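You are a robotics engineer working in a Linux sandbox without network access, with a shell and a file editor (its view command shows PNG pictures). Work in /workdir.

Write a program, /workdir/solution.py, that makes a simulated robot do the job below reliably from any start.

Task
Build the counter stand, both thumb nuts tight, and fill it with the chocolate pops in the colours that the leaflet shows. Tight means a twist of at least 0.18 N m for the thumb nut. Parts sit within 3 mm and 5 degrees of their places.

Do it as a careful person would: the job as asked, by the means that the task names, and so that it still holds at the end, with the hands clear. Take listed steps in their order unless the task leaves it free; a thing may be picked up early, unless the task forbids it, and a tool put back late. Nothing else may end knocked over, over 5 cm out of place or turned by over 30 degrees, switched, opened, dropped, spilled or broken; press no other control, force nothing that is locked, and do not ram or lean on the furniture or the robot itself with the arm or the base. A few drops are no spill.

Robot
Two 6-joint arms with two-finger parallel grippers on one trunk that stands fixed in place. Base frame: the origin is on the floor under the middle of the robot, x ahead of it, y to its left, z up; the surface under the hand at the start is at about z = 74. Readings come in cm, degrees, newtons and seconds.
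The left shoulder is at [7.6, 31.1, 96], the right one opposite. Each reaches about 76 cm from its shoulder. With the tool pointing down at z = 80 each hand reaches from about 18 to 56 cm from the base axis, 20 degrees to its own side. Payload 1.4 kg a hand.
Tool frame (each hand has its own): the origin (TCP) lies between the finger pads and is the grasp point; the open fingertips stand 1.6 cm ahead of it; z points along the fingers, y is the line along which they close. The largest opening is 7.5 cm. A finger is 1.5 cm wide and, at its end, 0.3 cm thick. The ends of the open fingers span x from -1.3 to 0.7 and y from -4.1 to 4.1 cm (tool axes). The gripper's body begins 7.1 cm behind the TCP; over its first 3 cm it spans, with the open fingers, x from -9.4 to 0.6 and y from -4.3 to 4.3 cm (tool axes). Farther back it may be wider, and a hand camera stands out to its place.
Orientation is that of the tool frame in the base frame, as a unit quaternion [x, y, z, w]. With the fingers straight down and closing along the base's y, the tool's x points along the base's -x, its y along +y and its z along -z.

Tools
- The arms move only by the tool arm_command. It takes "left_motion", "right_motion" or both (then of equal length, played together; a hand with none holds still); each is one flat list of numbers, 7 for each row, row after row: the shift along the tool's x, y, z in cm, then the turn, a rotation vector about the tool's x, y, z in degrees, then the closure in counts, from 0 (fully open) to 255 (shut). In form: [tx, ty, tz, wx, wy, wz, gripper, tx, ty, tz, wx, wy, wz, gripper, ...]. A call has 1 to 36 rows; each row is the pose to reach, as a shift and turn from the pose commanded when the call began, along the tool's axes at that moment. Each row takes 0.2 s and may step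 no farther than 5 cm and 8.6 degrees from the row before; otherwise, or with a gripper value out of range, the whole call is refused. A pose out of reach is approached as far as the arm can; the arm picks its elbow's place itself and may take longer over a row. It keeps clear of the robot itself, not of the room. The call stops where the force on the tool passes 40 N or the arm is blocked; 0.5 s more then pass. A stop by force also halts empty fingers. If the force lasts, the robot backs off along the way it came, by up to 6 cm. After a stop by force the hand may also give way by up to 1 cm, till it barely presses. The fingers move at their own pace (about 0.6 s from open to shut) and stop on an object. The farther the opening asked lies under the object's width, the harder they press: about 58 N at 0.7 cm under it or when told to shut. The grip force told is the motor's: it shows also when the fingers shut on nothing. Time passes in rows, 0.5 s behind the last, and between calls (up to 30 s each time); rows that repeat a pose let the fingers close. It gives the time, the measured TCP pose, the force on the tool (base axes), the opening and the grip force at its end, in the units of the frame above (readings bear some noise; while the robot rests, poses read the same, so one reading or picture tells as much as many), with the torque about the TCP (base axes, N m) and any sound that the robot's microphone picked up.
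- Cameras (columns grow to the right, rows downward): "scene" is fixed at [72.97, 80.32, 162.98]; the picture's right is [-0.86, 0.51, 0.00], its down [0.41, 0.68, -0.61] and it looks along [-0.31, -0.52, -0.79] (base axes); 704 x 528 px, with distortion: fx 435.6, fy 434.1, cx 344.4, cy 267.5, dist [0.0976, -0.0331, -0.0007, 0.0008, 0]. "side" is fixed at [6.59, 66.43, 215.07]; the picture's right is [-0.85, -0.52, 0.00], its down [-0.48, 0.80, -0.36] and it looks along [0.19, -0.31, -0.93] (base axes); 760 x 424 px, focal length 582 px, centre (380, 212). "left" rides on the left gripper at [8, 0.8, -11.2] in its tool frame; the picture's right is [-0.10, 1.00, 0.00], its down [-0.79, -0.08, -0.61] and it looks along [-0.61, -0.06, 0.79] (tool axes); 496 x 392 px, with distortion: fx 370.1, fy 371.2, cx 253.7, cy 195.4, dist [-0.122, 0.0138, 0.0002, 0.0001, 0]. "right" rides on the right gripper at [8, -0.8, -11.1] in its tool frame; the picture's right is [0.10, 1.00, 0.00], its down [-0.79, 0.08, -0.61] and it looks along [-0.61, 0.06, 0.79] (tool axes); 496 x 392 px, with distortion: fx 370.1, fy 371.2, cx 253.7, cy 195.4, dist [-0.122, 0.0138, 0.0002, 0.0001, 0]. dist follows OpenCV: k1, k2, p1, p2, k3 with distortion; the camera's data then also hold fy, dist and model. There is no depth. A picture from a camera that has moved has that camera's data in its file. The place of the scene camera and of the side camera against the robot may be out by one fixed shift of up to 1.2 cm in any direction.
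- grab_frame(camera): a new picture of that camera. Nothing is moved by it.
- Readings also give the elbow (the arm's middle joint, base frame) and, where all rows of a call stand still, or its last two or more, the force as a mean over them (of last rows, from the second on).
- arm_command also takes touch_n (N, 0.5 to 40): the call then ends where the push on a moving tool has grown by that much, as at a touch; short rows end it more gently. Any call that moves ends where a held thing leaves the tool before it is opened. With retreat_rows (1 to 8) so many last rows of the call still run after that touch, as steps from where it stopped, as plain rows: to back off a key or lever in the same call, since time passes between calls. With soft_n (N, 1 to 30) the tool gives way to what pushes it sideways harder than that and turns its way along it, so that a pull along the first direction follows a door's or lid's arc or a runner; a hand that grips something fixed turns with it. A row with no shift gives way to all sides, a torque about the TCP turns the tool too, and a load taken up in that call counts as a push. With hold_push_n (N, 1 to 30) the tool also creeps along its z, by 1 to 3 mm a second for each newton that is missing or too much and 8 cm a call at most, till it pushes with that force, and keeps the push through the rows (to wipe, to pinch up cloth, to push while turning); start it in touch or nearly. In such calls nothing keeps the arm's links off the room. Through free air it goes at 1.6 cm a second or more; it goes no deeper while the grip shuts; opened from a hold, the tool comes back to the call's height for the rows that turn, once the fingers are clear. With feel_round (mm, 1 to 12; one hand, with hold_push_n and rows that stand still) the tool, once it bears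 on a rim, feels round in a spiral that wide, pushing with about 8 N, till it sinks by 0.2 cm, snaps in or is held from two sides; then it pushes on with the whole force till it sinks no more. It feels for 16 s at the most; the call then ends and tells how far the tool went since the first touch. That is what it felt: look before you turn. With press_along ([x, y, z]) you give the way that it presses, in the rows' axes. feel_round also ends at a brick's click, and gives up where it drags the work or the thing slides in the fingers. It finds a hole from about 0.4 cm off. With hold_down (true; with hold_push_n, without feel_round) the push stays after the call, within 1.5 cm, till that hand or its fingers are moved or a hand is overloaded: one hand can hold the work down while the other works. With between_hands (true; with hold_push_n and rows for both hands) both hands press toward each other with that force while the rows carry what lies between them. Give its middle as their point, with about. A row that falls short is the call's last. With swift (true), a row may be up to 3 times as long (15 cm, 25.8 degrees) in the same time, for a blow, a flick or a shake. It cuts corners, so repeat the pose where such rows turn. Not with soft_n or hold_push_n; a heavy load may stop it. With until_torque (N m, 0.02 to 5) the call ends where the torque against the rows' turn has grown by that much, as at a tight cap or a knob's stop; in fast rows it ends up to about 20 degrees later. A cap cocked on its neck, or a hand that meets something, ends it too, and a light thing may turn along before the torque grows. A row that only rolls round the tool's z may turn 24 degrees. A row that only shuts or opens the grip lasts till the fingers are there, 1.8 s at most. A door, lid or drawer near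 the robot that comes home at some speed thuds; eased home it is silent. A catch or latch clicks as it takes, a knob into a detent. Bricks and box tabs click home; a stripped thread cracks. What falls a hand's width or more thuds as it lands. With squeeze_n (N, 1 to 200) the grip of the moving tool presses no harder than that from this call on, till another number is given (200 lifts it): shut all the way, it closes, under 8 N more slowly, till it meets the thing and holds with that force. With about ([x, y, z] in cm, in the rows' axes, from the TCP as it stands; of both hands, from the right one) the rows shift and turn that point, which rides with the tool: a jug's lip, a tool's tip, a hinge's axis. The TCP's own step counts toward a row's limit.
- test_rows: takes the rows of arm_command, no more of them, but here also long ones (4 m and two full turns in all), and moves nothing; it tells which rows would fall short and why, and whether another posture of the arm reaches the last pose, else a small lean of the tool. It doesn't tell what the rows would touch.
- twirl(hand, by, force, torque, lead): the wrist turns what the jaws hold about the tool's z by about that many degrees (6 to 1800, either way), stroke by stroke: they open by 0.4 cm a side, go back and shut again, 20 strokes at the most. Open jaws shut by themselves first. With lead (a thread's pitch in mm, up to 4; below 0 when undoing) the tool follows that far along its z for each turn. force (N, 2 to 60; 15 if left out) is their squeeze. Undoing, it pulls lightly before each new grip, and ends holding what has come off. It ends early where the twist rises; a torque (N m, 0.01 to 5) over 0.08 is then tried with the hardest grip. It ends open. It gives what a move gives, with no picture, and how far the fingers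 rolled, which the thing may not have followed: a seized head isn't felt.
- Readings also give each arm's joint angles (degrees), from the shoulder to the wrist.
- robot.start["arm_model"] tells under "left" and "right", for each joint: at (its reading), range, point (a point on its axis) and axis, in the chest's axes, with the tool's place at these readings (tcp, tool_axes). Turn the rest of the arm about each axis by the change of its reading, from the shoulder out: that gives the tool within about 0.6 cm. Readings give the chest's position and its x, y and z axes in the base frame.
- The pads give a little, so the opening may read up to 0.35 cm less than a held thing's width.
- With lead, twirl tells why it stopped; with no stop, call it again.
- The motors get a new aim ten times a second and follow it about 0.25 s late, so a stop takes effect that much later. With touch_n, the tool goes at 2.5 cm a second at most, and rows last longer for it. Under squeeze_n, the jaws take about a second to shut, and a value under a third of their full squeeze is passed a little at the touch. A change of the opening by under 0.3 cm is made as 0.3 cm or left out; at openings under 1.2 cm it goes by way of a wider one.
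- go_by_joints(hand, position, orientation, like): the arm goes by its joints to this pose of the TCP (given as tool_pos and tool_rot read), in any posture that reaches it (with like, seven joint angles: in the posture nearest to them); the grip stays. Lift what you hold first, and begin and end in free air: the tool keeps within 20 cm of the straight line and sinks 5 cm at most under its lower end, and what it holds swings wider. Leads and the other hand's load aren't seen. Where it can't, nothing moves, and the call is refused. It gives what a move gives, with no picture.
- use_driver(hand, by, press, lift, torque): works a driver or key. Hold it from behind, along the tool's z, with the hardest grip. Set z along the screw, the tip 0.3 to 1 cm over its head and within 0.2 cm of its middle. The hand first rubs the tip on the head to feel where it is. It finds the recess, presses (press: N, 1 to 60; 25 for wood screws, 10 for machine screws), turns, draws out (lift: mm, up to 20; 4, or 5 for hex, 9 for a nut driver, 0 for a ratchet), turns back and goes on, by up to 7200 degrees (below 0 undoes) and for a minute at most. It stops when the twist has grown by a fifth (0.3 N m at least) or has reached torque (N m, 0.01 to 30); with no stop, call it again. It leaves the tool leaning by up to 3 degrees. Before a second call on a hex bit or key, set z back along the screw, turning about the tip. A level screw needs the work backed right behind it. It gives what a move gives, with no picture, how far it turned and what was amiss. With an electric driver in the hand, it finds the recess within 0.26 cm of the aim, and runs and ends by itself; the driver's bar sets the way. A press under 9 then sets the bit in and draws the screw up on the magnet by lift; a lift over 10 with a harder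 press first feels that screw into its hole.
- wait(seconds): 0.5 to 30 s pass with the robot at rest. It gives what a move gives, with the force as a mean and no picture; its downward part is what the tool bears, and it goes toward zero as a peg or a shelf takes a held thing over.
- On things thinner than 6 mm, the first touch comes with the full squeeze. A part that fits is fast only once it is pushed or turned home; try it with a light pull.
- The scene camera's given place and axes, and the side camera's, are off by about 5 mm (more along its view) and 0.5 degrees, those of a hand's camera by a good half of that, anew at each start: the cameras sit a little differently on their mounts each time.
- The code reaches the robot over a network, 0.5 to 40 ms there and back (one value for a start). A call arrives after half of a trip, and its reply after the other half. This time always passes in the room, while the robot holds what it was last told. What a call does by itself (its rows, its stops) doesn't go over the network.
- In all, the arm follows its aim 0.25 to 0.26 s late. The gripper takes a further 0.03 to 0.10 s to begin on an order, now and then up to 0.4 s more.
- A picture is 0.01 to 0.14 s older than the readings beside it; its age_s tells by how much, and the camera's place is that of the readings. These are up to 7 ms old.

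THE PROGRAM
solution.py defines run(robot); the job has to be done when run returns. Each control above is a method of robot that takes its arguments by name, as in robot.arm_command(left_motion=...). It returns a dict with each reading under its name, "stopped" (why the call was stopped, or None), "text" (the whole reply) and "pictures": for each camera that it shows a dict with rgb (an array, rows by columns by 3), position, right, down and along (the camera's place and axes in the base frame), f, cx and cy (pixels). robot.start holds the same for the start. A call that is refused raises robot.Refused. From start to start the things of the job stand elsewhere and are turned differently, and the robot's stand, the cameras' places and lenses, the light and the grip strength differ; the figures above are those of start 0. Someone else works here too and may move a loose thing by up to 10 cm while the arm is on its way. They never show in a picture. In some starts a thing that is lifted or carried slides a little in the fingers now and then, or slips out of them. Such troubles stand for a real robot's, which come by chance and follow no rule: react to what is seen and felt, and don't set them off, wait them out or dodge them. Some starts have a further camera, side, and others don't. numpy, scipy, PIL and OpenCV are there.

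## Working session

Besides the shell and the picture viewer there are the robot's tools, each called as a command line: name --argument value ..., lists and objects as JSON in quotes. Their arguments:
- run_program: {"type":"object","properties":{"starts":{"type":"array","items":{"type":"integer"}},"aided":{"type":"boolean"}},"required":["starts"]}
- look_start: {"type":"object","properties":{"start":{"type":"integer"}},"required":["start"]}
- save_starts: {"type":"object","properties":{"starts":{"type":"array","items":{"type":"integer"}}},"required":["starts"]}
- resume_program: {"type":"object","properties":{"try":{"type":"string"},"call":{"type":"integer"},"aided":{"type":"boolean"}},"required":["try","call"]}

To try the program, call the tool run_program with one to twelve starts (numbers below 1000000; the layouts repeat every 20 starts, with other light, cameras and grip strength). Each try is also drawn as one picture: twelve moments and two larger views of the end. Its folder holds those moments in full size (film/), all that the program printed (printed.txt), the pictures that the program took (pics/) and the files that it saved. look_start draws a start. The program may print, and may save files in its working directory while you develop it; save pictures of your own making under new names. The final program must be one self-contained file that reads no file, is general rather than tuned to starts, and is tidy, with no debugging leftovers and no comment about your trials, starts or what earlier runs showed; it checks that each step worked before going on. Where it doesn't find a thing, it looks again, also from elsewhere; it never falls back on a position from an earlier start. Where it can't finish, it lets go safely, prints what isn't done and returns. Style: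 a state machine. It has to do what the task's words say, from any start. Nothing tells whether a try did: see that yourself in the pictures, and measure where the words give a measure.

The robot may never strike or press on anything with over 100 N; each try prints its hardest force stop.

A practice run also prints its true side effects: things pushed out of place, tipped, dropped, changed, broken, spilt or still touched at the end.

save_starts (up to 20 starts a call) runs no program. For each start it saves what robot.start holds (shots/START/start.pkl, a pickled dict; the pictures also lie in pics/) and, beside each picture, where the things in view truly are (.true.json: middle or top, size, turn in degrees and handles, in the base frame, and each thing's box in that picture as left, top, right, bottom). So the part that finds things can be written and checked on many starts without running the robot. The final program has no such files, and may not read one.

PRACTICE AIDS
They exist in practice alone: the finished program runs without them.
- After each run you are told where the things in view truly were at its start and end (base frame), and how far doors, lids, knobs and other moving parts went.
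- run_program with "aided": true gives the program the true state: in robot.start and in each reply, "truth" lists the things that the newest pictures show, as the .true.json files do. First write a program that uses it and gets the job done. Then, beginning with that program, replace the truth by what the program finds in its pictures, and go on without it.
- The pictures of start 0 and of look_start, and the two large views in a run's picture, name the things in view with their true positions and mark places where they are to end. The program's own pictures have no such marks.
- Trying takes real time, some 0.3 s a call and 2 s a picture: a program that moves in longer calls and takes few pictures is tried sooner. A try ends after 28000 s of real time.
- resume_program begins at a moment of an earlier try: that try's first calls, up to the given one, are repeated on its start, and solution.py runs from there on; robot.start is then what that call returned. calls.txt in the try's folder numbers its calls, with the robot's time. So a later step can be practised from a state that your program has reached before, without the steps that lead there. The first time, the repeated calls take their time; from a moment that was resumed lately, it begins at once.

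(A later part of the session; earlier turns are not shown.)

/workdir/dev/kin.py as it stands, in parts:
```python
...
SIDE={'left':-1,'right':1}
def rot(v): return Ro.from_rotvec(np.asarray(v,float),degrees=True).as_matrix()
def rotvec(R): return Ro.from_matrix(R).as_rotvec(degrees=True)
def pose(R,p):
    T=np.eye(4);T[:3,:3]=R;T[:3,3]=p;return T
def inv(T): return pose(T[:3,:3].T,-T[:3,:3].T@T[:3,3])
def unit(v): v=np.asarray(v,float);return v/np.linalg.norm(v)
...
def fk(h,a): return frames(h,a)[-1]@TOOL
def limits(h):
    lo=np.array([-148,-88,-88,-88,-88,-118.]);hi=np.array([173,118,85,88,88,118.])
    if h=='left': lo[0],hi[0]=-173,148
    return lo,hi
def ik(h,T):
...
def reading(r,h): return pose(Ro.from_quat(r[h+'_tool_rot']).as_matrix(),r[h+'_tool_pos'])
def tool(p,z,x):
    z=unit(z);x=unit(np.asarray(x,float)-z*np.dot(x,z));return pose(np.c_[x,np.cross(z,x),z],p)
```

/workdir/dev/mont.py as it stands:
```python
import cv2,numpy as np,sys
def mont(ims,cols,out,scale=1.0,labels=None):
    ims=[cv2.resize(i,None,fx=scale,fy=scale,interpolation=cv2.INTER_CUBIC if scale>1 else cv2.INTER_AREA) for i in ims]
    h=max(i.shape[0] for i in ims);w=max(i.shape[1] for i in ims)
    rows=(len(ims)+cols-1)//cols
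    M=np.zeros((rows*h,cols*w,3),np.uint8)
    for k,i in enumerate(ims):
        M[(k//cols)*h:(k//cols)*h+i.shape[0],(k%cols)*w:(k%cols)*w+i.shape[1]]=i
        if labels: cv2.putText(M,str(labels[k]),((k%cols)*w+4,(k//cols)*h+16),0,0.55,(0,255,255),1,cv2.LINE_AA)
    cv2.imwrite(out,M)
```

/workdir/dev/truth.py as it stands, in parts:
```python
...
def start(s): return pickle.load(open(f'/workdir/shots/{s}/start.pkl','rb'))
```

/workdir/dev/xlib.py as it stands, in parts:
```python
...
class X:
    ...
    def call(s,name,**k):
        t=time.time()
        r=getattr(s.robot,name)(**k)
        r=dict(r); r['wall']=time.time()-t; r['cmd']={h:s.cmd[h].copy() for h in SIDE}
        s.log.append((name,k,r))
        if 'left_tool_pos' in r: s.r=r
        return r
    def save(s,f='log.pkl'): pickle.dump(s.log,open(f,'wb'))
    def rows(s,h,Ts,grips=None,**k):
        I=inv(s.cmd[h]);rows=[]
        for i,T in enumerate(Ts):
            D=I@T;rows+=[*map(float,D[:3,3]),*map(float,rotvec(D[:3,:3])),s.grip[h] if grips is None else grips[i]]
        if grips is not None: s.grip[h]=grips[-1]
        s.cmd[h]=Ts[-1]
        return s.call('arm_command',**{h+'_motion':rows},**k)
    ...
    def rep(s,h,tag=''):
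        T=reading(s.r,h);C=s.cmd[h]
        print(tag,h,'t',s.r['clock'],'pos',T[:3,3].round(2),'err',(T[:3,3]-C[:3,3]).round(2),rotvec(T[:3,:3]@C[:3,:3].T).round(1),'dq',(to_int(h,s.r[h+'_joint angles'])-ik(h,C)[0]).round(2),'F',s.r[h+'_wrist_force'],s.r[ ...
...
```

View /workdir/v/a.png

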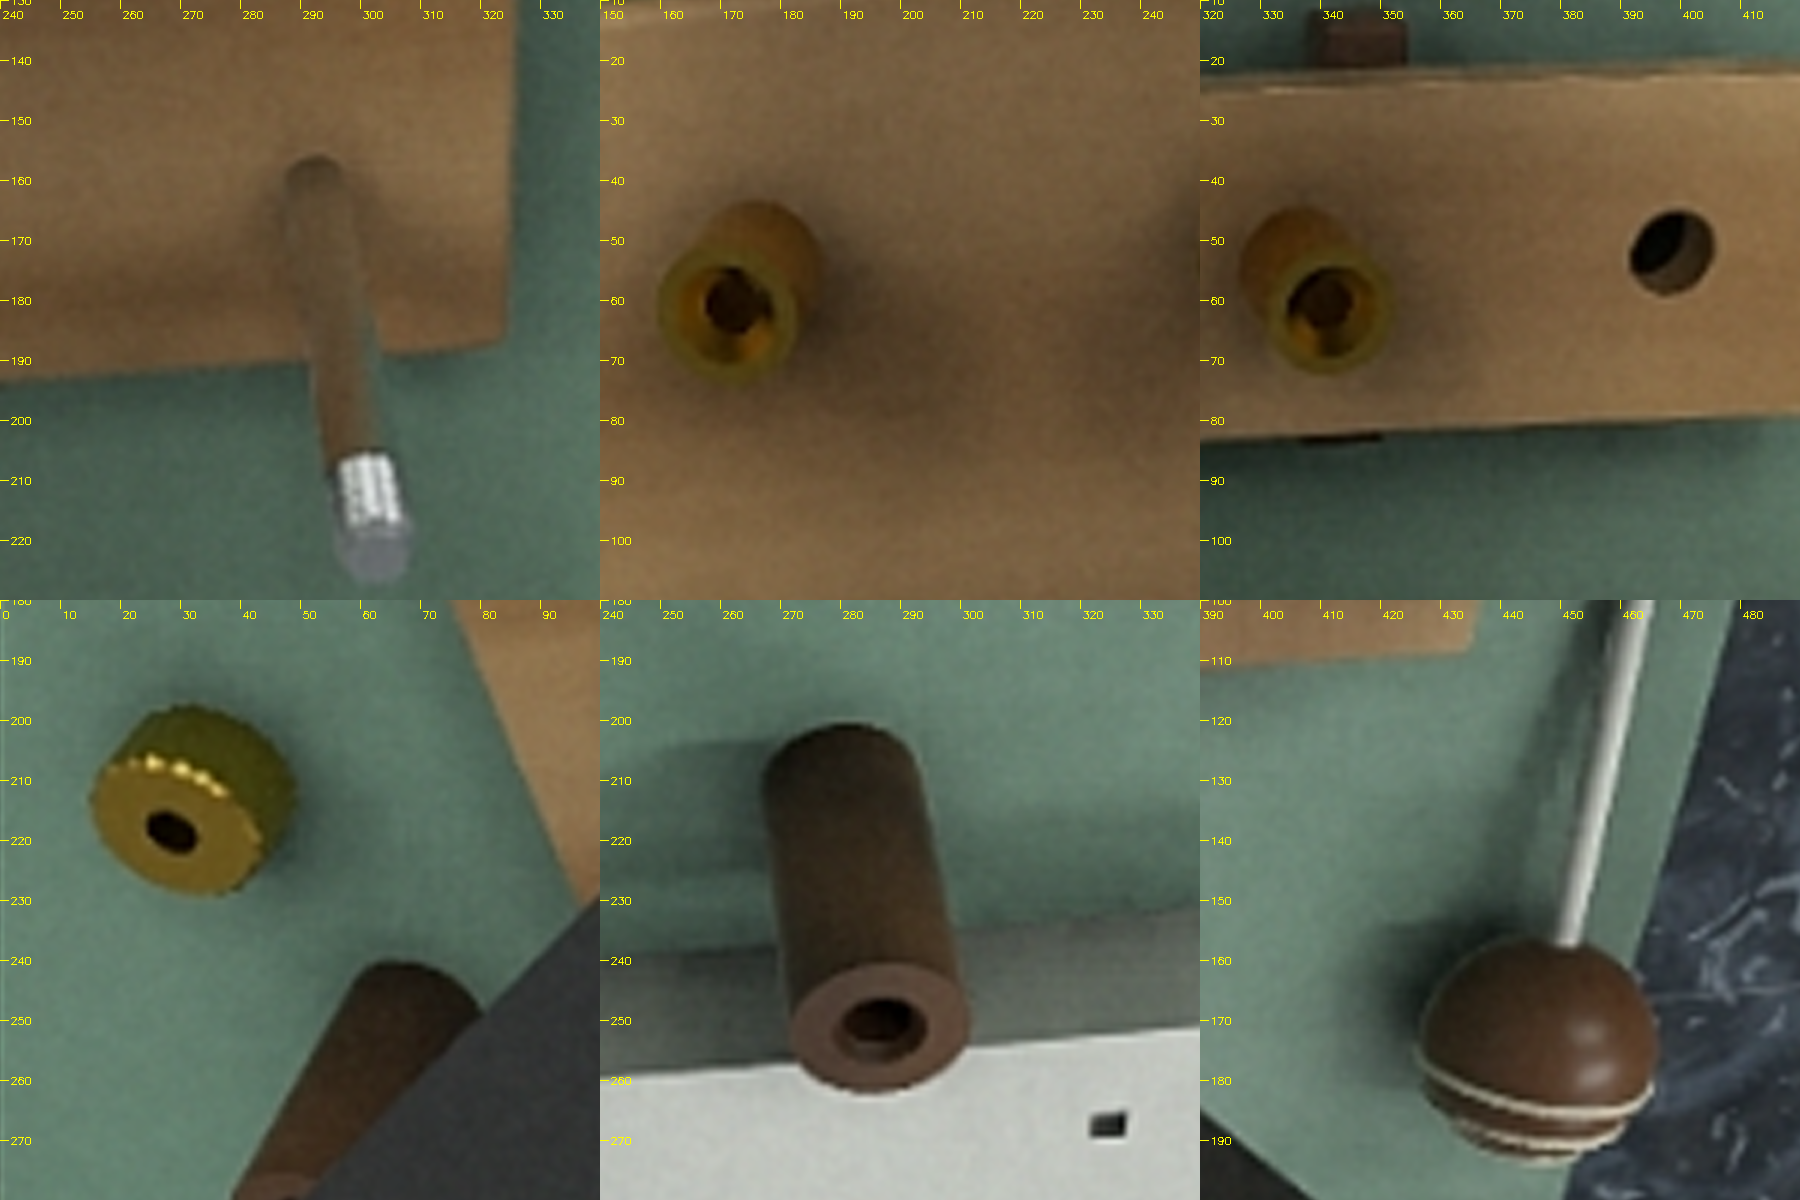

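```bash
cd /workdir; cat > dev/cam0.py <<'E'
import numpy as np,cv2,pickle
from kin import *
class Cam:
    def __init__(s,p):
        s.rgb=p['rgb'];R=np.c_[p['right'],p['down'],p['along']];u,_,v=np.linalg.svd(R)
        s.T=pose(u@v,p['position']);s.f=np.array([p['f'],p.get('fy',p['f'])]);s.c=np.array([p['cx'],p['cy']])
        s.dist=np.array(p.get('dist',np.zeros(5)),float)
    def proj(s,P,T=None):
        T=s.T if T is None else T
        q=(np.asarray(P,float)-T[:3,3])@T[:3,:3];n=q[...,:2]/q[...,2:];x,y=n[...,0],n[...,1];r=x*x+y*y
        k1,k2,p1,p2,k3=s.dist;g=1+r*(k1+r*(k2+r*k3))
        return np.stack([x*g+2*p1*x*y+p2*(r+2*x*x),y*g+p1*(r+2*y*y)+2*p2*x*y],-1)*s.f+s.c
    def ray(s,uv,T=None):
        T=s.T if T is None else T
        K=np.array([[s.f[0],0,s.c[0]],[0,s.f[1],s.c[1]],[0,0,1]])
        n=cv2.undistortPointsIter(np.asarray(uv,float).reshape(-1,1,2),K,s.dist,None,None,(3,20,1e-6)).reshape(-1,2)
        return np.c_[n,np.ones(len(n))]@T[:3,:3].T
    def hit(s,uv,z,T=None):
        T=s.T if T is None else T
        d=s.ray(uv,T);return T[:3,3]+d*((z-T[2,3])/d[:,2])[:,None]
def shots(run):
    L=pickle.load(open(run+'/log.pkl','rb'));last=L[0][2];out=[]
    for n,k,r in L:
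        if 'left_tool_pos' in r: last=r
        if n=='grab_frame':
            for c,p in r['pictures'].items(): out.append((c,Cam(p),last,r))
    return out
E
python3 -c "
import sys;sys.path.insert(0,'dev')
from mont import *;from cam0 import *
np.set_printoptions(precision=3,suppress=True,linewidth=150)
S=shots('runs/003_start0');ims=[]
B=pose(rot([0,0,1]),[44.3,21.6,74])
for h,c,r,_ in S[:8]:
    im=c.rgb[...,::-1].copy()
    print((inv(reading(r,h))@c.T)[:3].ravel())
    def ln(P):
        P=np.array(P,float);P=np.concatenate([np.linspace(a,b,10) for a,b in zip(P[:-1],P[1:])])@B[:3,:3].T+B[:3,3]
        cv2.polylines(im,[(c.proj(P)*16).astype(np.int32)],False,(255,0,255),1,cv2.LINE_AA,4)
    ln([[-7,-15,2],[-7,15,2],[7,15,2],[7,-15,2],[-7,-15,2]])
    for y in (-13,13): ln([[4.5,y,2],[4.5,y,9.4]])
    for y in range(-10,11,5): ln([[-4,y,2],[-4,y,3.6]])
    ims.append(im)
mont(ims,4,'v/a.png')
"
```

```text
[ -0.099  -0.788  -0.608   8.065   0.995  -0.079  -0.059   0.789  -0.001  -0.611   0.792 -11.172]
[ -0.098  -0.786  -0.61    8.092   0.995  -0.077  -0.061   0.817   0.001  -0.613   0.79  -11.145]
[ -0.098  -0.787  -0.609   8.068   0.995  -0.079  -0.059   0.818  -0.001  -0.612   0.791 -11.158]
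[ -0.099  -0.787  -0.609   8.063   0.995  -0.079  -0.06    0.78   -0.001  -0.612   0.791 -11.159]
[ -0.099  -0.787  -0.609   7.974   0.995  -0.078  -0.061   0.869  -0.     -0.612   0.791 -11.175]
[ -0.097  -0.787  -0.609   8.031   0.995  -0.077  -0.059   0.792  -0.     -0.612   0.791 -11.139]
[ -0.099  -0.786  -0.61    8.032   0.995  -0.078  -0.061   0.84    0.     -0.613   0.79  -11.2  ]
[ -0.099  -0.787  -0.609   8.077   0.995  -0.078  -0.061   0.856   0.     -0.613   0.79  -11.17 ]
```

View /workdir/v/a.png

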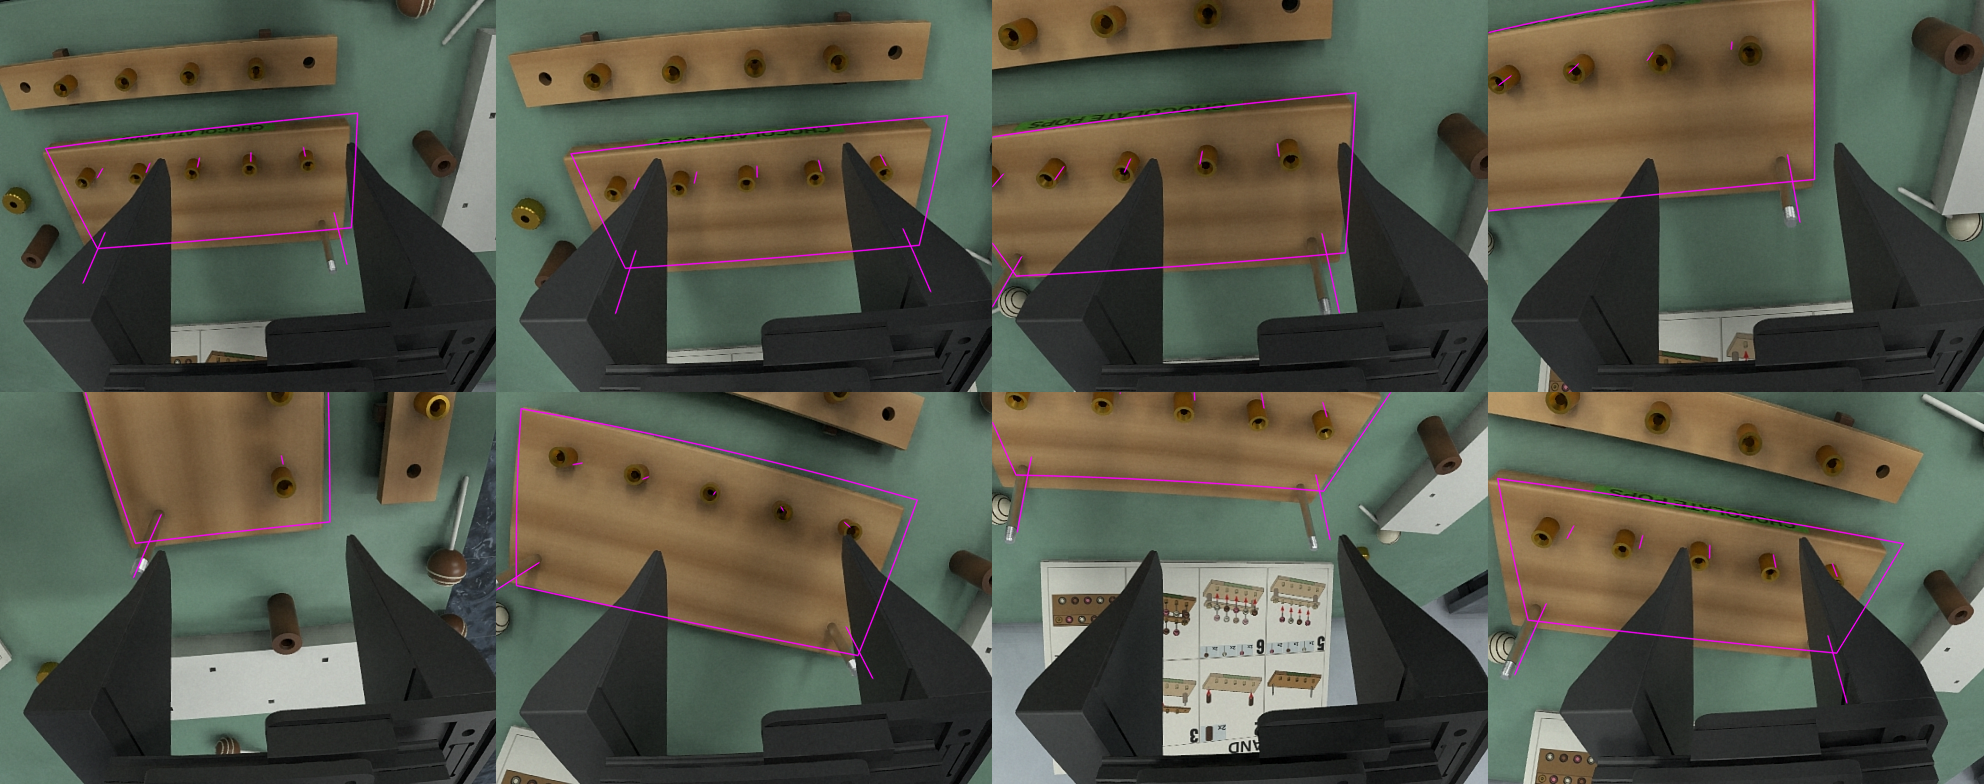

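```bash
cd /workdir; cat >> dev/xlib.py <<'E'
def ok(h,T,m=4):
    a,sl=ik(h,T);lo,hi=limits(h);return sl>0.3 and (a>lo+m).all() and (a<hi-m).all()
def jpath(h,A,B,step=4,ang=8):
    a,b=ik(h,A)[0],ik(h,B)[0]
    for n in range(1,200):
        L=[fk(h,a+(b-a)*f) for f in np.arange(n+1)/n]
        if all(np.linalg.norm(p[:3,3]-q[:3,3])<step and np.linalg.norm(rotvec(p[:3,:3].T@q[:3,:3]))<ang for p,q in zip(L,L[1:])): return L[1:]
def goj(x,h,T,hold=1):
    L=jpath(h,x.cmd[h],T)+[T]*hold
    while L:
        r=x.rows(h,L[:36]);L=L[36:]
    return r
def camT(h):
    s=-SIDE[h];R=np.array([[-.0985*s,-.787,-.609],[.995,-.078*s,-.06*s],[0,-.612,.791]]);u,_,v=np.linalg.svd(R)
    return pose(u@v,[8.04,.8*s,-11.15])
def thing(r,name): return [t for t in r['truth'] if name in t['name']]
E
cat > dev/x2.py <<'E'
def run(robot):
    x=X(robot);rng=np.random.default_rng(int(sum(robot.start['left_tool_pos'])*100))
    b=np.array(thing(robot.start,'stand base')[0]['centre']);b[2]=76
    park={h:fk(h,[-20*SIDE[h],-5,5,80,0,0]) for h in SIDE}
    for h in SIDE: goj(x,h,park[h])
    for h in SIDE:
        n=0
        while n<16:
            z=unit([*rng.normal(0,.45,2),-1]);az=rng.uniform(-np.pi,np.pi)
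            T=tool([0,0,0],z,[np.cos(az),np.sin(az),0]);C=T@camT(h)
            aim=b+[rng.uniform(-3,3),rng.uniform(-7,7),0]
            d=unit(C[:3,:3]@[0,-.2,1])
            T[:3,3]=aim-d*rng.uniform(25,36)-C[:3,3]
            low=min((T@[*p,1])[2] for p in ([0,4,2],[0,-4,2],[10,0,-11],[-9,4,-7],[-9,-4,-7]))
            if low<87 or T[0,3]>b[0]+4 or not ok(h,T): continue
            if min(P[2,3] for P in jpath(h,x.cmd[h],T))<88: continue
            goj(x,h,T);x.rep(h);x.call('grab_frame',camera=h);n+=1
            if np.linalg.norm(reading(x.r,h)[:3,3]-T[:3,3])>1: x.cmd[h]=reading(x.r,h)
        goj(x,h,park[h])
    x.save()
E
cat dev/kin.py dev/xlib.py dev/x2.py > solution.py
```

```text
(no output)
```

run_program --starts '[4,15,19,24]' --aided true

```text
start 4: the program ran to its end; ended at 116 s after 68 calls; force stops 0; side effects: none; picture: runs/004_start4/film.png
truly, at the start (base frame, cm): stand base middle [44.0, 10.0, 78.7], turned -90.0 degrees; stand shelf middle [31.5, 6.8, 76.6], turned -92.0 degrees; wooden pillar middle [62.1, 9.4, 76.5], turned 128.0 degrees; wooden pillar middle [60.8, -4.7, 76.5], turned 40.0 degrees; milk chocolate pop middle [41.5, 32.7, 74.9], turned 114.0 degrees; white chocolate pop middle [52.1, -32.4, 74.9], turned -60.0 degrees; ruby chocolate pop middle [55.4, 3.5, 74.9], turned -177.0 degrees; milk chocolate pop middle [42.5, 41.4, 76.5], turned 177.0 degrees; white chocolate pop middle [28.8, 35.5, 74.9], turned 99.0 degrees; ruby chocolate pop middle [49.5, -12.2, 74.9], turned -149.0 degrees; milk chocolate pop middle [29.2, 28.5, 74.9], turned -142.0 degrees; white chocolate pop middle [59.2, 20.0, 74.9], turned 155.0 degrees; ruby chocolate pop middle [35.0, -12.1, 74.9], turned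 83.0 degrees; thumb nut middle [53.9, 28.8, 74.8], turned -28.0 degrees; thumb nut middle [39.2, -38.1, 74.8], turned -151.0 degrees; shelf rest middle [31.5, 6.8, 74.6], turned -92.0 degrees
truly, at the end (base frame, cm): stand base middle [44.0, 10.0, 78.7], turned -90.0 degrees; stand shelf middle [31.5, 6.8, 76.6], turned -92.0 degrees; wooden pillar middle [62.1, 9.4, 76.5], turned 128.0 degrees; wooden pillar middle [60.8, -4.7, 76.5], turned 40.0 degrees; milk chocolate pop middle [41.5, 32.7, 74.9], turned 114.0 degrees; white chocolate pop middle [52.1, -32.4, 74.9], turned -60.0 degrees; ruby chocolate pop middle [55.4, 3.5, 74.9], turned -177.0 degrees; milk chocolate pop middle [42.5, 41.4, 76.5], turned 177.0 degrees; white chocolate pop middle [28.8, 35.5, 74.9], turned 99.0 degrees; ruby chocolate pop middle [49.5, -12.2, 74.9], turned -149.0 degrees; milk chocolate pop middle [29.2, 28.5, 74.9], turned -142.0 degrees; white chocolate pop middle [59.2, 20.0, 74.9], turned 155.0 degrees; ruby chocolate pop middle [35.0, -12.1, 74.9], turned 83.0 degrees; thumb nut middle [53.9, 28.8, 74.8], turned -28.0 degrees; thumb nut middle [39.2, -38.1, 74.8], turned -151.0 degrees; drying block middle [41.7, -25.3, 75.3], turned -94.0 degrees
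1.2, -0.4] [-0.02, 0.0, -0.02] gap 7.5 0.2 None
 right t 74.5 pos [30.64 12.14 94.72] err [-0.11  0.08 -0.21] [-0.5  0.2  0.2] dq [ 0.19  0.45 -0.47  0.47 -0.19 -0.1 ] F [1.2, 1.6, -0.1] [0.02, 0.0, 0.0] gap 7.5 0.0 None
 right t 77.8 pos [31.47  2.85 90.57] err [0.09 0.01 0.13] [ 0.6 -0.1 -0.4] dq [-0.21 -0.23  0.06 -0.25  0.19  0.17] F [0.0, -0.4, 1.2] [-0.06, 0.01, -0.02] gap 7.5 0.1 None
 right t 81.4 pos [37.91  7.31 92.87] err [-0.   -0.01  0.15] [ 0.2  0.2 -0. ] dq [-0.04 -0.17 -0.11  0.2   0.25  0.05] F [-0.8, -2.1, 1.1] [0.01, 0.07, 0.04] gap 7.5 0.0 None
 right t 83.2 pos [42.51  7.99 93.86] err [-0.08 -0.04  0.2 ] [-0.1 -0.4  0. ] dq [ 0.16 -0.49  0.45 -0.2  -0.31 -0.02] F [0.4, -1.2, 0.0] [-0.01, 0.02, -0.05] gap 7.5 0.0 None
 right t 85.7 pos [36.92 -4.85 90.67] err [-0.06  0.06 -0.04] [-0.4 -0.   0.3] dq [ 0.3   0.16 -0.19  0.26 -0.27 -0.08] F [-0.2, 1.2, 0.2] [0.0, 0.04, 0.0] gap 7.5 0.0 None
 right t 87.1 pos [39.45 -1.68 91.34] err [-0.12  0.01  0.17] [-0.1 -0.   0.3] dq [ 0.13 -0.28  0.12  0.13 -0.01 -0.22] F [-0.8, -0.7, -1.2] [0.04, 0.0, 0.01] gap 7.5 0.0 None
 right t 88.8 pos [39.59  8.04 92.72] err [-0.06  0.06  0.22] [ 0.3  0.  -0.1] dq [ 0.   -0.25 -0.02  0.05  0.19  0.16] F [-0.4, -0.4, 0.4] [0.02, 0.0, 0.0] gap 7.5 0.0 None
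 right t 90.4 pos [42.45 -1.51 90.45] err [-0.05  0.01 -0.25] [-0.3 -0.2  0.2] dq [ 0.14 -0.1   0.7  -0.62 -0.26 -0.13] F [0.8, 1.0, 0.1] [-0.01, 0.01, -0.03] gap 7.5 0.0 None
 right t 93.2 pos [42.24 -1.21 91.72] err [-0.02  0.06  0.25] [ 0.2 -0.5  0.2] dq [ 0.11 -0.53  0.28 -0.25 -0.06 -0.22] F [0.6, 0.4, -0.5] [-0.03, 0.0, 0.0] gap 7.5 0.0 None
 right t 97.5 pos [37.52  6.95 91.35] err [-0.02 -0.02 -0.35] [-0.1  0.3 -0.2] dq [-0.02  0.4   0.01 -0.07  0.23  0.27] F [0.3, 1.1, 0.1] [0.02, 0.0, 0.01] gap 7.5 0.1 None
 right t 99.5 pos [44.37 -9.66 94.2 ] err [ 0.09  0.07 -0.03] [-0.3 -0.1 -0.2] dq [ 0.24  0.39 -0.38  0.08 -0.62  0.22] F [0.7, 0.6, -0.1] [-0.01, 0.01, 0.0] gap 7.5 0.0 None
 right t 100.9 pos [42.82  1.18 91.66] err [ 0.04 -0.12  0.12] [-0.2 -0.3  0.2] dq [-0.11 -0.29  0.25  0.03 -0.24 -0.38] F [-0.6, 0.0, -0.2] [0.01, 0.0, 0.0] gap 7.5 0.1 None
 right t 105.8 pos [37.89 12.5  95.55] err [ 0.   -0.04  0.09] [-0.1 -0.3  0.3] dq [ 0.06  0.11 -0.49  0.4  -0.26 -0.3 ] F [-0.7, -1.3, -0.4] [0.01, -0.02, 0.0] gap 7.5 0.1 None
 right t 111.0 pos [41.52  2.53 94.63] err [ 0.07 -0.   -0.25] [-0.4  0.3  0. ] dq [-0.05  0.57 -0.53  0.4   0.07 -0.03] F [-0.4, 0.7, -0.5] [0.03, -0.02, 0.02] gap 7.5 0.1 None

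start 15: the program ran to its end; ended at 105 s after 68 calls; force stops 0; side effects: none; picture: runs/004_start15/film.png
truly, at the start (base frame, cm): stand base middle [44.0, 10.0, 78.7], turned -90.0 degrees; stand shelf middle [30.2, 9.4, 76.6], turned -99.0 degrees; wooden pillar middle [62.5, 11.9, 76.5], turned 30.0 degrees; wooden pillar middle [32.2, -13.6, 76.5], turned -150.0 degrees; milk chocolate pop middle [55.5, 20.2, 74.9], turned 172.0 degrees; white chocolate pop middle [41.3, -9.9, 74.9], turned 99.0 degrees; ruby chocolate pop middle [43.3, -38.3, 74.9], turned 117.0 degrees; milk chocolate pop middle [35.8, 34.9, 74.9], turned -108.0 degrees; white chocolate pop middle [37.9, 29.9, 74.9], turned -55.0 degrees; ruby chocolate pop middle [50.7, -14.8, 74.9], turned -72.0 degrees; milk chocolate pop middle [53.6, 39.1, 76.5], turned 25.0 degrees; white chocolate pop middle [44.1, 51.1, 76.5], turned -26.0 degrees; ruby chocolate pop middle [59.1, -2.7, 74.9], turned 73.0 degrees; thumb nut middle [55.1, 4.4, 74.8], turned 113.0 degrees; thumb nut middle [62.6, -15.4, 74.8], turned 113.0 degrees; drying block middle [41.3, 45.9, 75.3], turned -98.0 degrees
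truly, at the end (base frame, cm): stand base middle [44.0, 10.0, 78.7], turned -90.0 degrees; stand shelf middle [30.2, 9.4, 76.6], turned -99.0 degrees; wooden pillar middle [62.5, 11.9, 76.5], turned 30.0 degrees; wooden pillar middle [32.2, -13.6, 76.5], turned -150.0 degrees; milk chocolate pop middle [55.5, 20.2, 74.9], turned 172.0 degrees; white chocolate pop middle [41.3, -9.9, 74.9], turned 99.0 degrees; ruby chocolate pop middle [43.3, -38.3, 74.9], turned 117.0 degrees; milk chocolate pop middle [35.8, 34.9, 74.9], turned -108.0 degrees; white chocolate pop middle [37.9, 29.9, 74.9], turned -55.0 degrees; ruby chocolate pop middle [50.7, -14.8, 74.9], turned -72.0 degrees; milk chocolate pop middle [53.6, 39.1, 76.5], turned 25.0 degrees; white chocolate pop middle [44.1, 51.1, 76.5], turned -26.0 degrees; ruby chocolate pop middle [59.1, -2.7, 74.9], turned 73.0 degrees; thumb nut middle [55.1, 4.4, 74.8], turned 113.0 degrees; thumb nut middle [62.6, -15.4, 74.8], turned 113.0 degrees; drying block middle [41.3, 45.9, 75.3], turned -98.0 degrees
.02, 0.0, -0.02] gap 7.5 0.1 None
 right t 65.3 pos [38.84 -0.08 90.94] err [-0.18 -0.13 -0.  ] [ 0.1 -0.2  0.4] dq [ 0.03 -0.76  1.14 -0.79  0.12 -0.4 ] F [-0.5, -0.8, -0.4] [0.02, -0.01, 0.02] gap 7.5 0.1 None
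 right t 70.0 pos [31.72  6.74 92.13] err [ 0.01  0.02 -0.22] [-0.4 -0.   0.2] dq [-0.02  0.32 -0.08 -0.01 -0.   -0.34] F [1.4, 1.3, -0.2] [-0.01, 0.01, -0.01] gap 7.5 0.1 None
 right t 76.2 pos [42.92  6.24 96.83] err [ 0.02 -0.16  0.1 ] [ 0.2  0.1 -0.4] dq [-0.17 -0.23  0.14  0.12  0.25  0.24] F [0.1, -1.1, -0.5] [0.05, -0.02, -0.03] gap 7.5 0.0 None
 right t 78.4 pos [45.2   0.73 90.44] err [-0.07 -0.07  0.21] [-0.2 -0.5  0.4] dq [ 0.11 -0.66  0.71 -0.28 -0.34 -0.39] F [-0.1, -0.1, 0.3] [-0.01, 0.04, 0.0] gap 7.5 0.1 None
 right t 80.4 pos [37.3   3.46 91.41] err [-0.03 -0.02 -0.12] [-0.1  0.2  0.1] dq [ 0.02  0.11  0.08 -0.01 -0.03 -0.04] F [0.0, 0.0, 0.3] [0.0, 0.02, -0.01] gap 7.5 0.1 None
 right t 81.7 pos [40.22  0.09 89.75] err [ 0.02 -0.11 -0.13] [-0.1  0.4 -0.3] dq [-0.16  0.27 -0.05  0.15  0.08  0.11] F [-0.1, 1.7, 0.0] [0.04, -0.05, 0.01] gap 7.5 0.2 None
 right t 83.9 pos [38.07  5.34 93.51] err [ 0.09 -0.14  0.08] [ 0.5  0.  -0.2] dq [-0.3  -0.67  0.98 -0.66  0.34 -0.1 ] F [-0.6, -0.7, 0.0] [-0.01, -0.03, -0.01] gap 7.5 0.0 None
 right t 87.3 pos [34.91  1.23 90.67] err [ 0.02  0.   -0.16] [-0.4  0.1  0. ] dq [ 0.07  0.36 -0.32  0.31 -0.16 -0.05] F [-0.8, -0.4, 0.1] [0.0, 0.01, 0.01] gap 7.5 0.1 None
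 right t 89.8 pos [44.48  6.55 92.65] err [0.06 0.06 0.14] [-0.1 -0.7  0.2] dq [ 0.08 -0.08 -0.32 -0.03 -0.34 -0.17] F [-0.7, -0.8, -0.4] [0.02, 0.01, 0.0] gap 7.5 0.0 None
 right t 93.4 pos [41.21 -8.59 90.19] err [-0.09  0.19 -0.29] [-0.2  0.4 -0.1] dq [ 0.26  0.42  0.07 -0.27 -0.01  0.36] F [2.2, 1.7, -0.4] [0.01, 0.0, 0.03] gap 7.5 0.1 None
 right t 95.0 pos [37.17  4.07 91.42] err [-0.02  0.02  0.12] [ 0.2 -0.2  0.3] dq [ 0.   -0.39  0.34 -0.26  0.02 -0.29] F [0.1, -0.3, -1.2] [0.03, 0.01, 0.0] gap 7.5 0.0 None
 right t 96.5 pos [31.23  3.47 93.99] err [-0.   -0.06 -0.22] [-0.1  0.2  0.1] dq [-0.09  0.18  0.24 -0.24  0.13 -0.21] F [1.8, 1.5, 1.0] [-0.02, 0.01, 0.04] gap 7.5 0.1 None
 right t 99.3 pos [43.26  4.95 93.07] err [-0.01 -0.06  0.15] [ 0.1 -0.1 -0.2] dq [-0.04 -0.16  0.02  0.11 -0.13  0.21] F [-0.4, -1.1, 0.1] [-0.01, -0.03, -0.04] gap 7.5 0.0 None
 right t 101.1 pos [38.97  2.08 90.65] err [ 0.04 -0.06 -0.12] [-0.5  0.   0.4] dq [ 0.03  0.35 -0.32  0.4  -0.17 -0.42] F [0.6, 0.3, -0.7] [0.01, 0.03, -0.02] gap 7.5 0.0 None

start 19: the program ran to its end; ended at 117 s after 68 calls; force stops 0; side effects: none; picture: runs/004_start19/film.png
truly, at the start (base frame, cm): stand base middle [44.0, 10.0, 78.7], turned -90.0 degrees; stand shelf middle [30.9, 14.6, 76.6], turned -96.0 degrees; wooden pillar middle [59.1, 18.2, 76.5], turned 6.0 degrees; wooden pillar middle [57.1, 7.3, 76.5], turned -27.0 degrees; milk chocolate pop middle [46.0, 56.7, 74.9], turned 79.0 degrees; white chocolate pop middle [26.8, -21.3, 74.9], turned -8.0 degrees; ruby chocolate pop middle [59.7, -3.6, 74.9], turned -168.0 degrees; milk chocolate pop middle [48.2, 35.8, 76.2], turned 17.0 degrees; white chocolate pop middle [31.1, 53.0, 74.9], turned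 169.0 degrees; ruby chocolate pop middle [30.8, -11.3, 74.9], turned -56.0 degrees; milk chocolate pop middle [40.5, 54.8, 74.9], turned -67.0 degrees; white chocolate pop middle [64.5, 36.3, 74.9], turned -171.0 degrees; ruby chocolate pop middle [52.3, -9.0, 75.2], turned 27.0 degrees; thumb nut middle [57.4, 28.5, 74.8], turned 55.0 degrees; thumb nut middle [38.5, -11.3, 74.8], turned 164.0 degrees; drying block middle [41.5, -22.5, 75.3], turned -90.0 degrees
truly, at the end (base frame, cm): stand base middle [44.0, 10.0, 78.7], turned -90.0 degrees; stand shelf middle [30.9, 14.6, 76.6], turned -96.0 degrees; wooden pillar middle [59.1, 18.2, 76.5], turned 6.0 degrees; wooden pillar middle [57.1, 7.3, 76.5], turned -27.0 degrees; milk chocolate pop middle [46.0, 56.7, 74.9], turned 79.0 degrees; white chocolate pop middle [26.8, -21.3, 74.9], turned -8.0 degrees; ruby chocolate pop middle [59.7, -3.6, 74.9], turned -168.0 degrees; milk chocolate pop middle [48.2, 35.8, 76.2], turned 17.0 degrees; white chocolate pop middle [31.1, 53.0, 74.9], turned 169.0 degrees; ruby chocolate pop middle [30.8, -11.3, 74.9], turned -56.0 degrees; milk chocolate pop middle [40.5, 54.8, 74.9], turned -67.0 degrees; white chocolate pop middle [64.5, 36.3, 74.9], turned -171.0 degrees; ruby chocolate pop middle [52.3, -9.0, 75.2], turned 27.0 degrees; thumb nut middle [57.4, 28.5, 74.8], turned 55.0 degrees; thumb nut middle [38.5, -11.3, 74.8], turned 164.0 degrees; drying block middle [41.5, -22.5, 75.3], turned -90.0 degrees
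.02] gap 7.49 0.1 None
 right t 71.1 pos [33.06  1.92 95.09] err [ 0.32 -0.01 -0.14] [-0.3 -0.2 -0.4] dq [-0.25  0.53 -0.61  0.11 -0.35  0.1 ] F [1.0, -0.1, -0.3] [0.01, -0.01, -0.02] gap 7.49 0.1 None
 right t 76.1 pos [42.16  9.06 94.42] err [ 0.04 -0.14  0.41] [ 0.2 -0.1  0. ] dq [-0.16 -0.58 -0.    0.23  0.05  0.  ] F [-0.7, -0.6, -1.2] [-0.02, 0.01, -0.01] gap 7.49 0.1 None
 right t 77.7 pos [39.48 -0.76 90.85] err [ 0.32  0.1  -0.11] [-0.3 -0.1 -0.2] dq [-0.19  0.83 -0.93  0.23 -0.18 -0.02] F [0.6, 0.2, 0.4] [0.01, 0.03, 0.01] gap 7.49 0.1 None
 right t 83.1 pos [37.91  8.68 92.38] err [-0.04 -0.05  0.17] [ 0.1 -0.4  0.3] dq [ 0.06 -0.54  0.47 -0.25 -0.29 -0.24] F [-0.5, -1.5, 0.0] [-0.01, 0.01, 0.01] gap 7.49 0.0 None
 right t 87.1 pos [31.23  6.54 91.93] err [0.06 0.09 0.22] [ 0.5  0.  -0.3] dq [-0.13  0.   -0.64  0.36  0.29  0.32] F [-0.6, -1.4, -0.1] [0.0, -0.01, 0.0] gap 7.49 0.0 None
 right t 89.5 pos [46.12  1.2  89.62] err [-0.09 -0.14 -0.24] [-0.3  0.4 -0.2] dq [-0.04  0.14  0.29  0.16 -0.12  0.15] F [1.2, 0.1, 0.8] [-0.04, -0.02, -0.01] gap 7.49 0.0 None
 right t 92.1 pos [41.3   3.33 92.91] err [ 0.06 -0.06 -0.27] [ 0.1  0.3 -0.3] dq [-0.2   0.36  0.04 -0.24  0.16  0.23] F [0.8, -0.3, 0.5] [0.05, -0.02, 0.02] gap 7.49 0.0 None
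 right t 94.5 pos [37.89  3.54 93.22] err [ 0.11 -0.05  0.18] [ 0.3 -0.4 -0.2] dq [-0.05 -0.44  0.45 -0.49 -0.16  0.04] F [-0.2, 0.2, 0.5] [0.0, 0.0, 0.03] gap 7.49 0.2 None
 right t 96.3 pos [39.63 -1.85 90.18] err [-0.11  0.01 -0.14] [-0.5  0.1  0.1] dq [ 0.28  0.27 -0.19  0.33 -0.33 -0.02] F [1.2, 0.1, -0.4] [-0.03, 0.01, -0.02] gap 7.49 0.1 None
 right t 99.7 pos [27.97 10.78 90.46] err [ 0.22 -0.07  0.21] [ 0.2 -0.1 -0.3] dq [-0.26 -0.19 -0.14  0.08 -0.11  0.05] F [-0.1, 2.3, 0.0] [0.01, -0.01, -0.01] gap 7.49 0.0 None
 right t 104.3 pos [43.59 -1.43 90.67] err [ 0.11 -0.04 -0.23] [-0.2  0.1 -0. ] dq [-0.09  0.4  -0.19 -0.02 -0.01 -0.09] F [-1.1, 0.1, 0.1] [0.02, 0.01, -0.02] gap 7.49 0.0 None
 right t 108.4 pos [38.98  5.41 91.3 ] err [-0.01  0.02  0.3 ] [-0.  -0.2 -0. ] dq [ 0.11 -0.27 -0.3   0.31 -0.23  0.15] F [-2.6, -1.4, -0.4] [-0.04, -0.03, 0.01] gap 7.49 0.1 None
 right t 110.6 pos [32.61  0.97 94.66] err [ 0.01  0.08 -0.1 ] [0.1 0.1 0.1] dq [ 0.1   0.15  0.02 -0.3   0.11  0.06] F [-0.4, 0.0, -0.7] [0.02, -0.01, 0.04] gap 7.49 0.2 None
 right t 113.4 pos [40.99  4.62 90.47] err [0.04 0.07 0.31] [-0.1 -0.  -0.3] dq [ 0.1   0.18 -1.14  0.89 -0.19  0.23] F [1.2, 0.9, 0.8] [0.0, 0.04, 0.0] gap 7.49 0.0 None

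start 24: the program ran to its end; ended at 114 s after 68 calls; force stops 0; side effects: none; picture: runs/004_start24/film.png
truly, at the start (base frame, cm): stand base middle [44.0, 10.0, 78.7], turned -90.0 degrees; stand shelf middle [31.5, 6.8, 76.6], turned -92.0 degrees; wooden pillar middle [62.1, 9.4, 76.5], turned 128.0 degrees; wooden pillar middle [60.8, -4.7, 76.5], turned 40.0 degrees; milk chocolate pop middle [41.5, 32.7, 74.9], turned 114.0 degrees; white chocolate pop middle [52.1, -32.4, 74.9], turned -60.0 degrees; ruby chocolate pop middle [55.4, 3.5, 74.9], turned -177.0 degrees; milk chocolate pop middle [42.5, 41.4, 76.5], turned 177.0 degrees; white chocolate pop middle [28.8, 35.5, 74.9], turned 99.0 degrees; ruby chocolate pop middle [49.5, -12.2, 74.9], turned -149.0 degrees; milk chocolate pop middle [29.2, 28.5, 74.9], turned -142.0 degrees; white chocolate pop middle [59.2, 20.0, 74.9], turned 155.0 degrees; ruby chocolate pop middle [35.0, -12.1, 74.9], turned 83.0 degrees; thumb nut middle [53.9, 28.8, 74.8], turned -28.0 degrees; thumb nut middle [39.2, -38.1, 74.8], turned -151.0 degrees; shelf rest middle [31.5, 6.8, 74.6], turned -92.0 degrees
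truly, at the end (base frame, cm): stand base middle [44.0, 10.0, 78.7], turned -90.0 degrees; stand shelf middle [31.5, 6.8, 76.6], turned -92.0 degrees; wooden pillar middle [62.1, 9.4, 76.5], turned 128.0 degrees; wooden pillar middle [60.8, -4.7, 76.5], turned 40.0 degrees; milk chocolate pop middle [41.5, 32.7, 74.9], turned 114.0 degrees; white chocolate pop middle [52.1, -32.4, 74.9], turned -60.0 degrees; ruby chocolate pop middle [55.4, 3.5, 74.9], turned -177.0 degrees; milk chocolate pop middle [42.5, 41.4, 76.5], turned 177.0 degrees; white chocolate pop middle [28.8, 35.5, 74.9], turned 99.0 degrees; ruby chocolate pop middle [49.5, -12.2, 74.9], turned -149.0 degrees; milk chocolate pop middle [29.2, 28.5, 74.9], turned -142.0 degrees; white chocolate pop middle [59.2, 20.0, 74.9], turned 155.0 degrees; ruby chocolate pop middle [35.0, -12.1, 74.9], turned 83.0 degrees; thumb nut middle [53.9, 28.8, 74.8], turned -28.0 degrees; thumb nut middle [39.2, -38.1, 74.8], turned -151.0 degrees; drying block middle [41.7, -25.3, 75.3], turned -94.0 degrees
7] [0.0, 0.0, -0.02] gap 7.5 0.0 None
 right t 71.6 pos [40.07  1.77 94.54] err [-0.03 -0.12  0.15] [ 0. -0. -0.] dq [ 0.   -0.4   0.23  0.06  0.03  0.02] F [-1.8, -1.7, 0.0] [-0.01, 0.03, 0.0] gap 7.5 0.0 None
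 right t 73.7 pos [41.48 -6.91 89.08] err [-0.04  0.12 -0.16] [-0.5  0.2  0.1] dq [ 0.18  0.47 -0.52  0.44 -0.24 -0.01] F [1.7, 0.8, 0.5] [0.01, 0.04, -0.01] gap 7.5 0.1 None
 right t 78.1 pos [35.21  4.32 96.58] err [ 0.13 -0.14 -0.18] [-0.2 -0.1  0. ] dq [-0.19  0.03  0.15 -0.18 -0.2  -0.24] F [0.4, 0.2, 0.3] [-0.01, -0.02, 0.01] gap 7.5 0.0 None
 right t 79.4 pos [37.05 11.81 93.69] err [-0.12  0.01  0.21] [ 0.  -0.2  0.2] dq [ 0.14 -0.42  0.38 -0.15 -0.08  0.  ] F [-2.3, -3.2, -0.6] [0.02, 0.0, 0.03] gap 7.5 0.1 None
 right t 81.1 pos [42.74  5.99 90.83] err [ 0.12 -0.23 -0.27] [-0.2  0.2  0.1] dq [-0.31  0.49 -0.29  0.38 -0.04 -0.4 ] F [0.8, 0.7, -0.4] [-0.02, 0.03, 0.02] gap 7.5 0.0 None
 right t 83.5 pos [35.15 -3.25 92.48] err [-0.06  0.06 -0.04] [0.1 0.5 0.3] dq [ 0.02  0.46 -0.5   0.59  0.3  -0.14] F [0.3, -0.2, 0.1] [0.01, 0.0, -0.01] gap 7.5 0.0 None
 right t 85.6 pos [43.4   8.06 95.3 ] err [ 0.02 -0.18 -0.03] [-0.1 -0.2 -0.2] dq [-0.17 -0.97  1.91 -1.02 -0.18  0.03] F [-0.4, 0.6, -0.1] [-0.01, 0.04, 0.01] gap 7.5 0.1 None
 right t 91.2 pos [42.46 -1.65 95.2 ] err [ 0.05  0.01 -0.38] [-0.1  0.6 -0.1] dq [-0.16  0.65 -0.26  0.03  0.36  0.  ] F [0.1, 0.0, 0.2] [0.03, 0.04, -0.03] gap 7.5 0.0 None
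 right t 94.5 pos [27.71 12.1  91.41] err [0.02 0.07 0.03] [ 0.1 -0.1  0.3] dq [-0.01  0.   -0.05 -0.11 -0.02 -0.22] F [1.0, -0.4, 0.3] [0.01, 0.01, -0.01] gap 7.5 0.1 None
 right t 97.6 pos [41.26  1.41 93.92] err [-0.04  0.07  0.11] [ 0.1 -0.3 -0.1] dq [ 0.15 -0.19  0.12 -0.17 -0.25  0.3 ] F [-1.3, -1.0, -1.1] [-0.01, -0.02, -0.01] gap 7.5 0.0 None
 right t 100.4 pos [40.68  8.18 92.5 ] err [ 0.11 -0.02  0.17] [ 0.3  0.  -0.3] dq [-0.09  0.21 -0.7   0.46  0.13  0.28] F [0.0, -1.4, -0.1] [-0.03, 0.0, -0.02] gap 7.5 0.1 None
 right t 104.3 pos [32.97  6.45 92.07] err [-0.01 -0.06 -0.28] [-0.5  0.1  0.4] dq [ 0.05  0.27  0.3  -0.2  -0.13 -0.38] F [1.0, -0.1, 0.8] [-0.01, 0.0, -0.02] gap 7.5 0.1 None
 right t 107.2 pos [32.47 -0.61 91.77] err [ 0.08 -0.08 -0.19] [-0.3 -0.   0.3] dq [-0.03  0.36 -0.2   0.02 -0.21 -0.51] F [0.6, 0.6, 0.7] [-0.01, 0.02, -0.03] gap 7.5 0.0 None
 right t 110.8 pos [31.91 -1.17 94.51] err [-0.03  0.02  0.01] [ 0.1  0.1 -0.4] dq [-0.11  0.12 -0.29  0.32  0.29  0.37] F [-0.1, -1.0, 0.6] [0.0, 0.01, -0.01] gap 7.5 0.1 None
```

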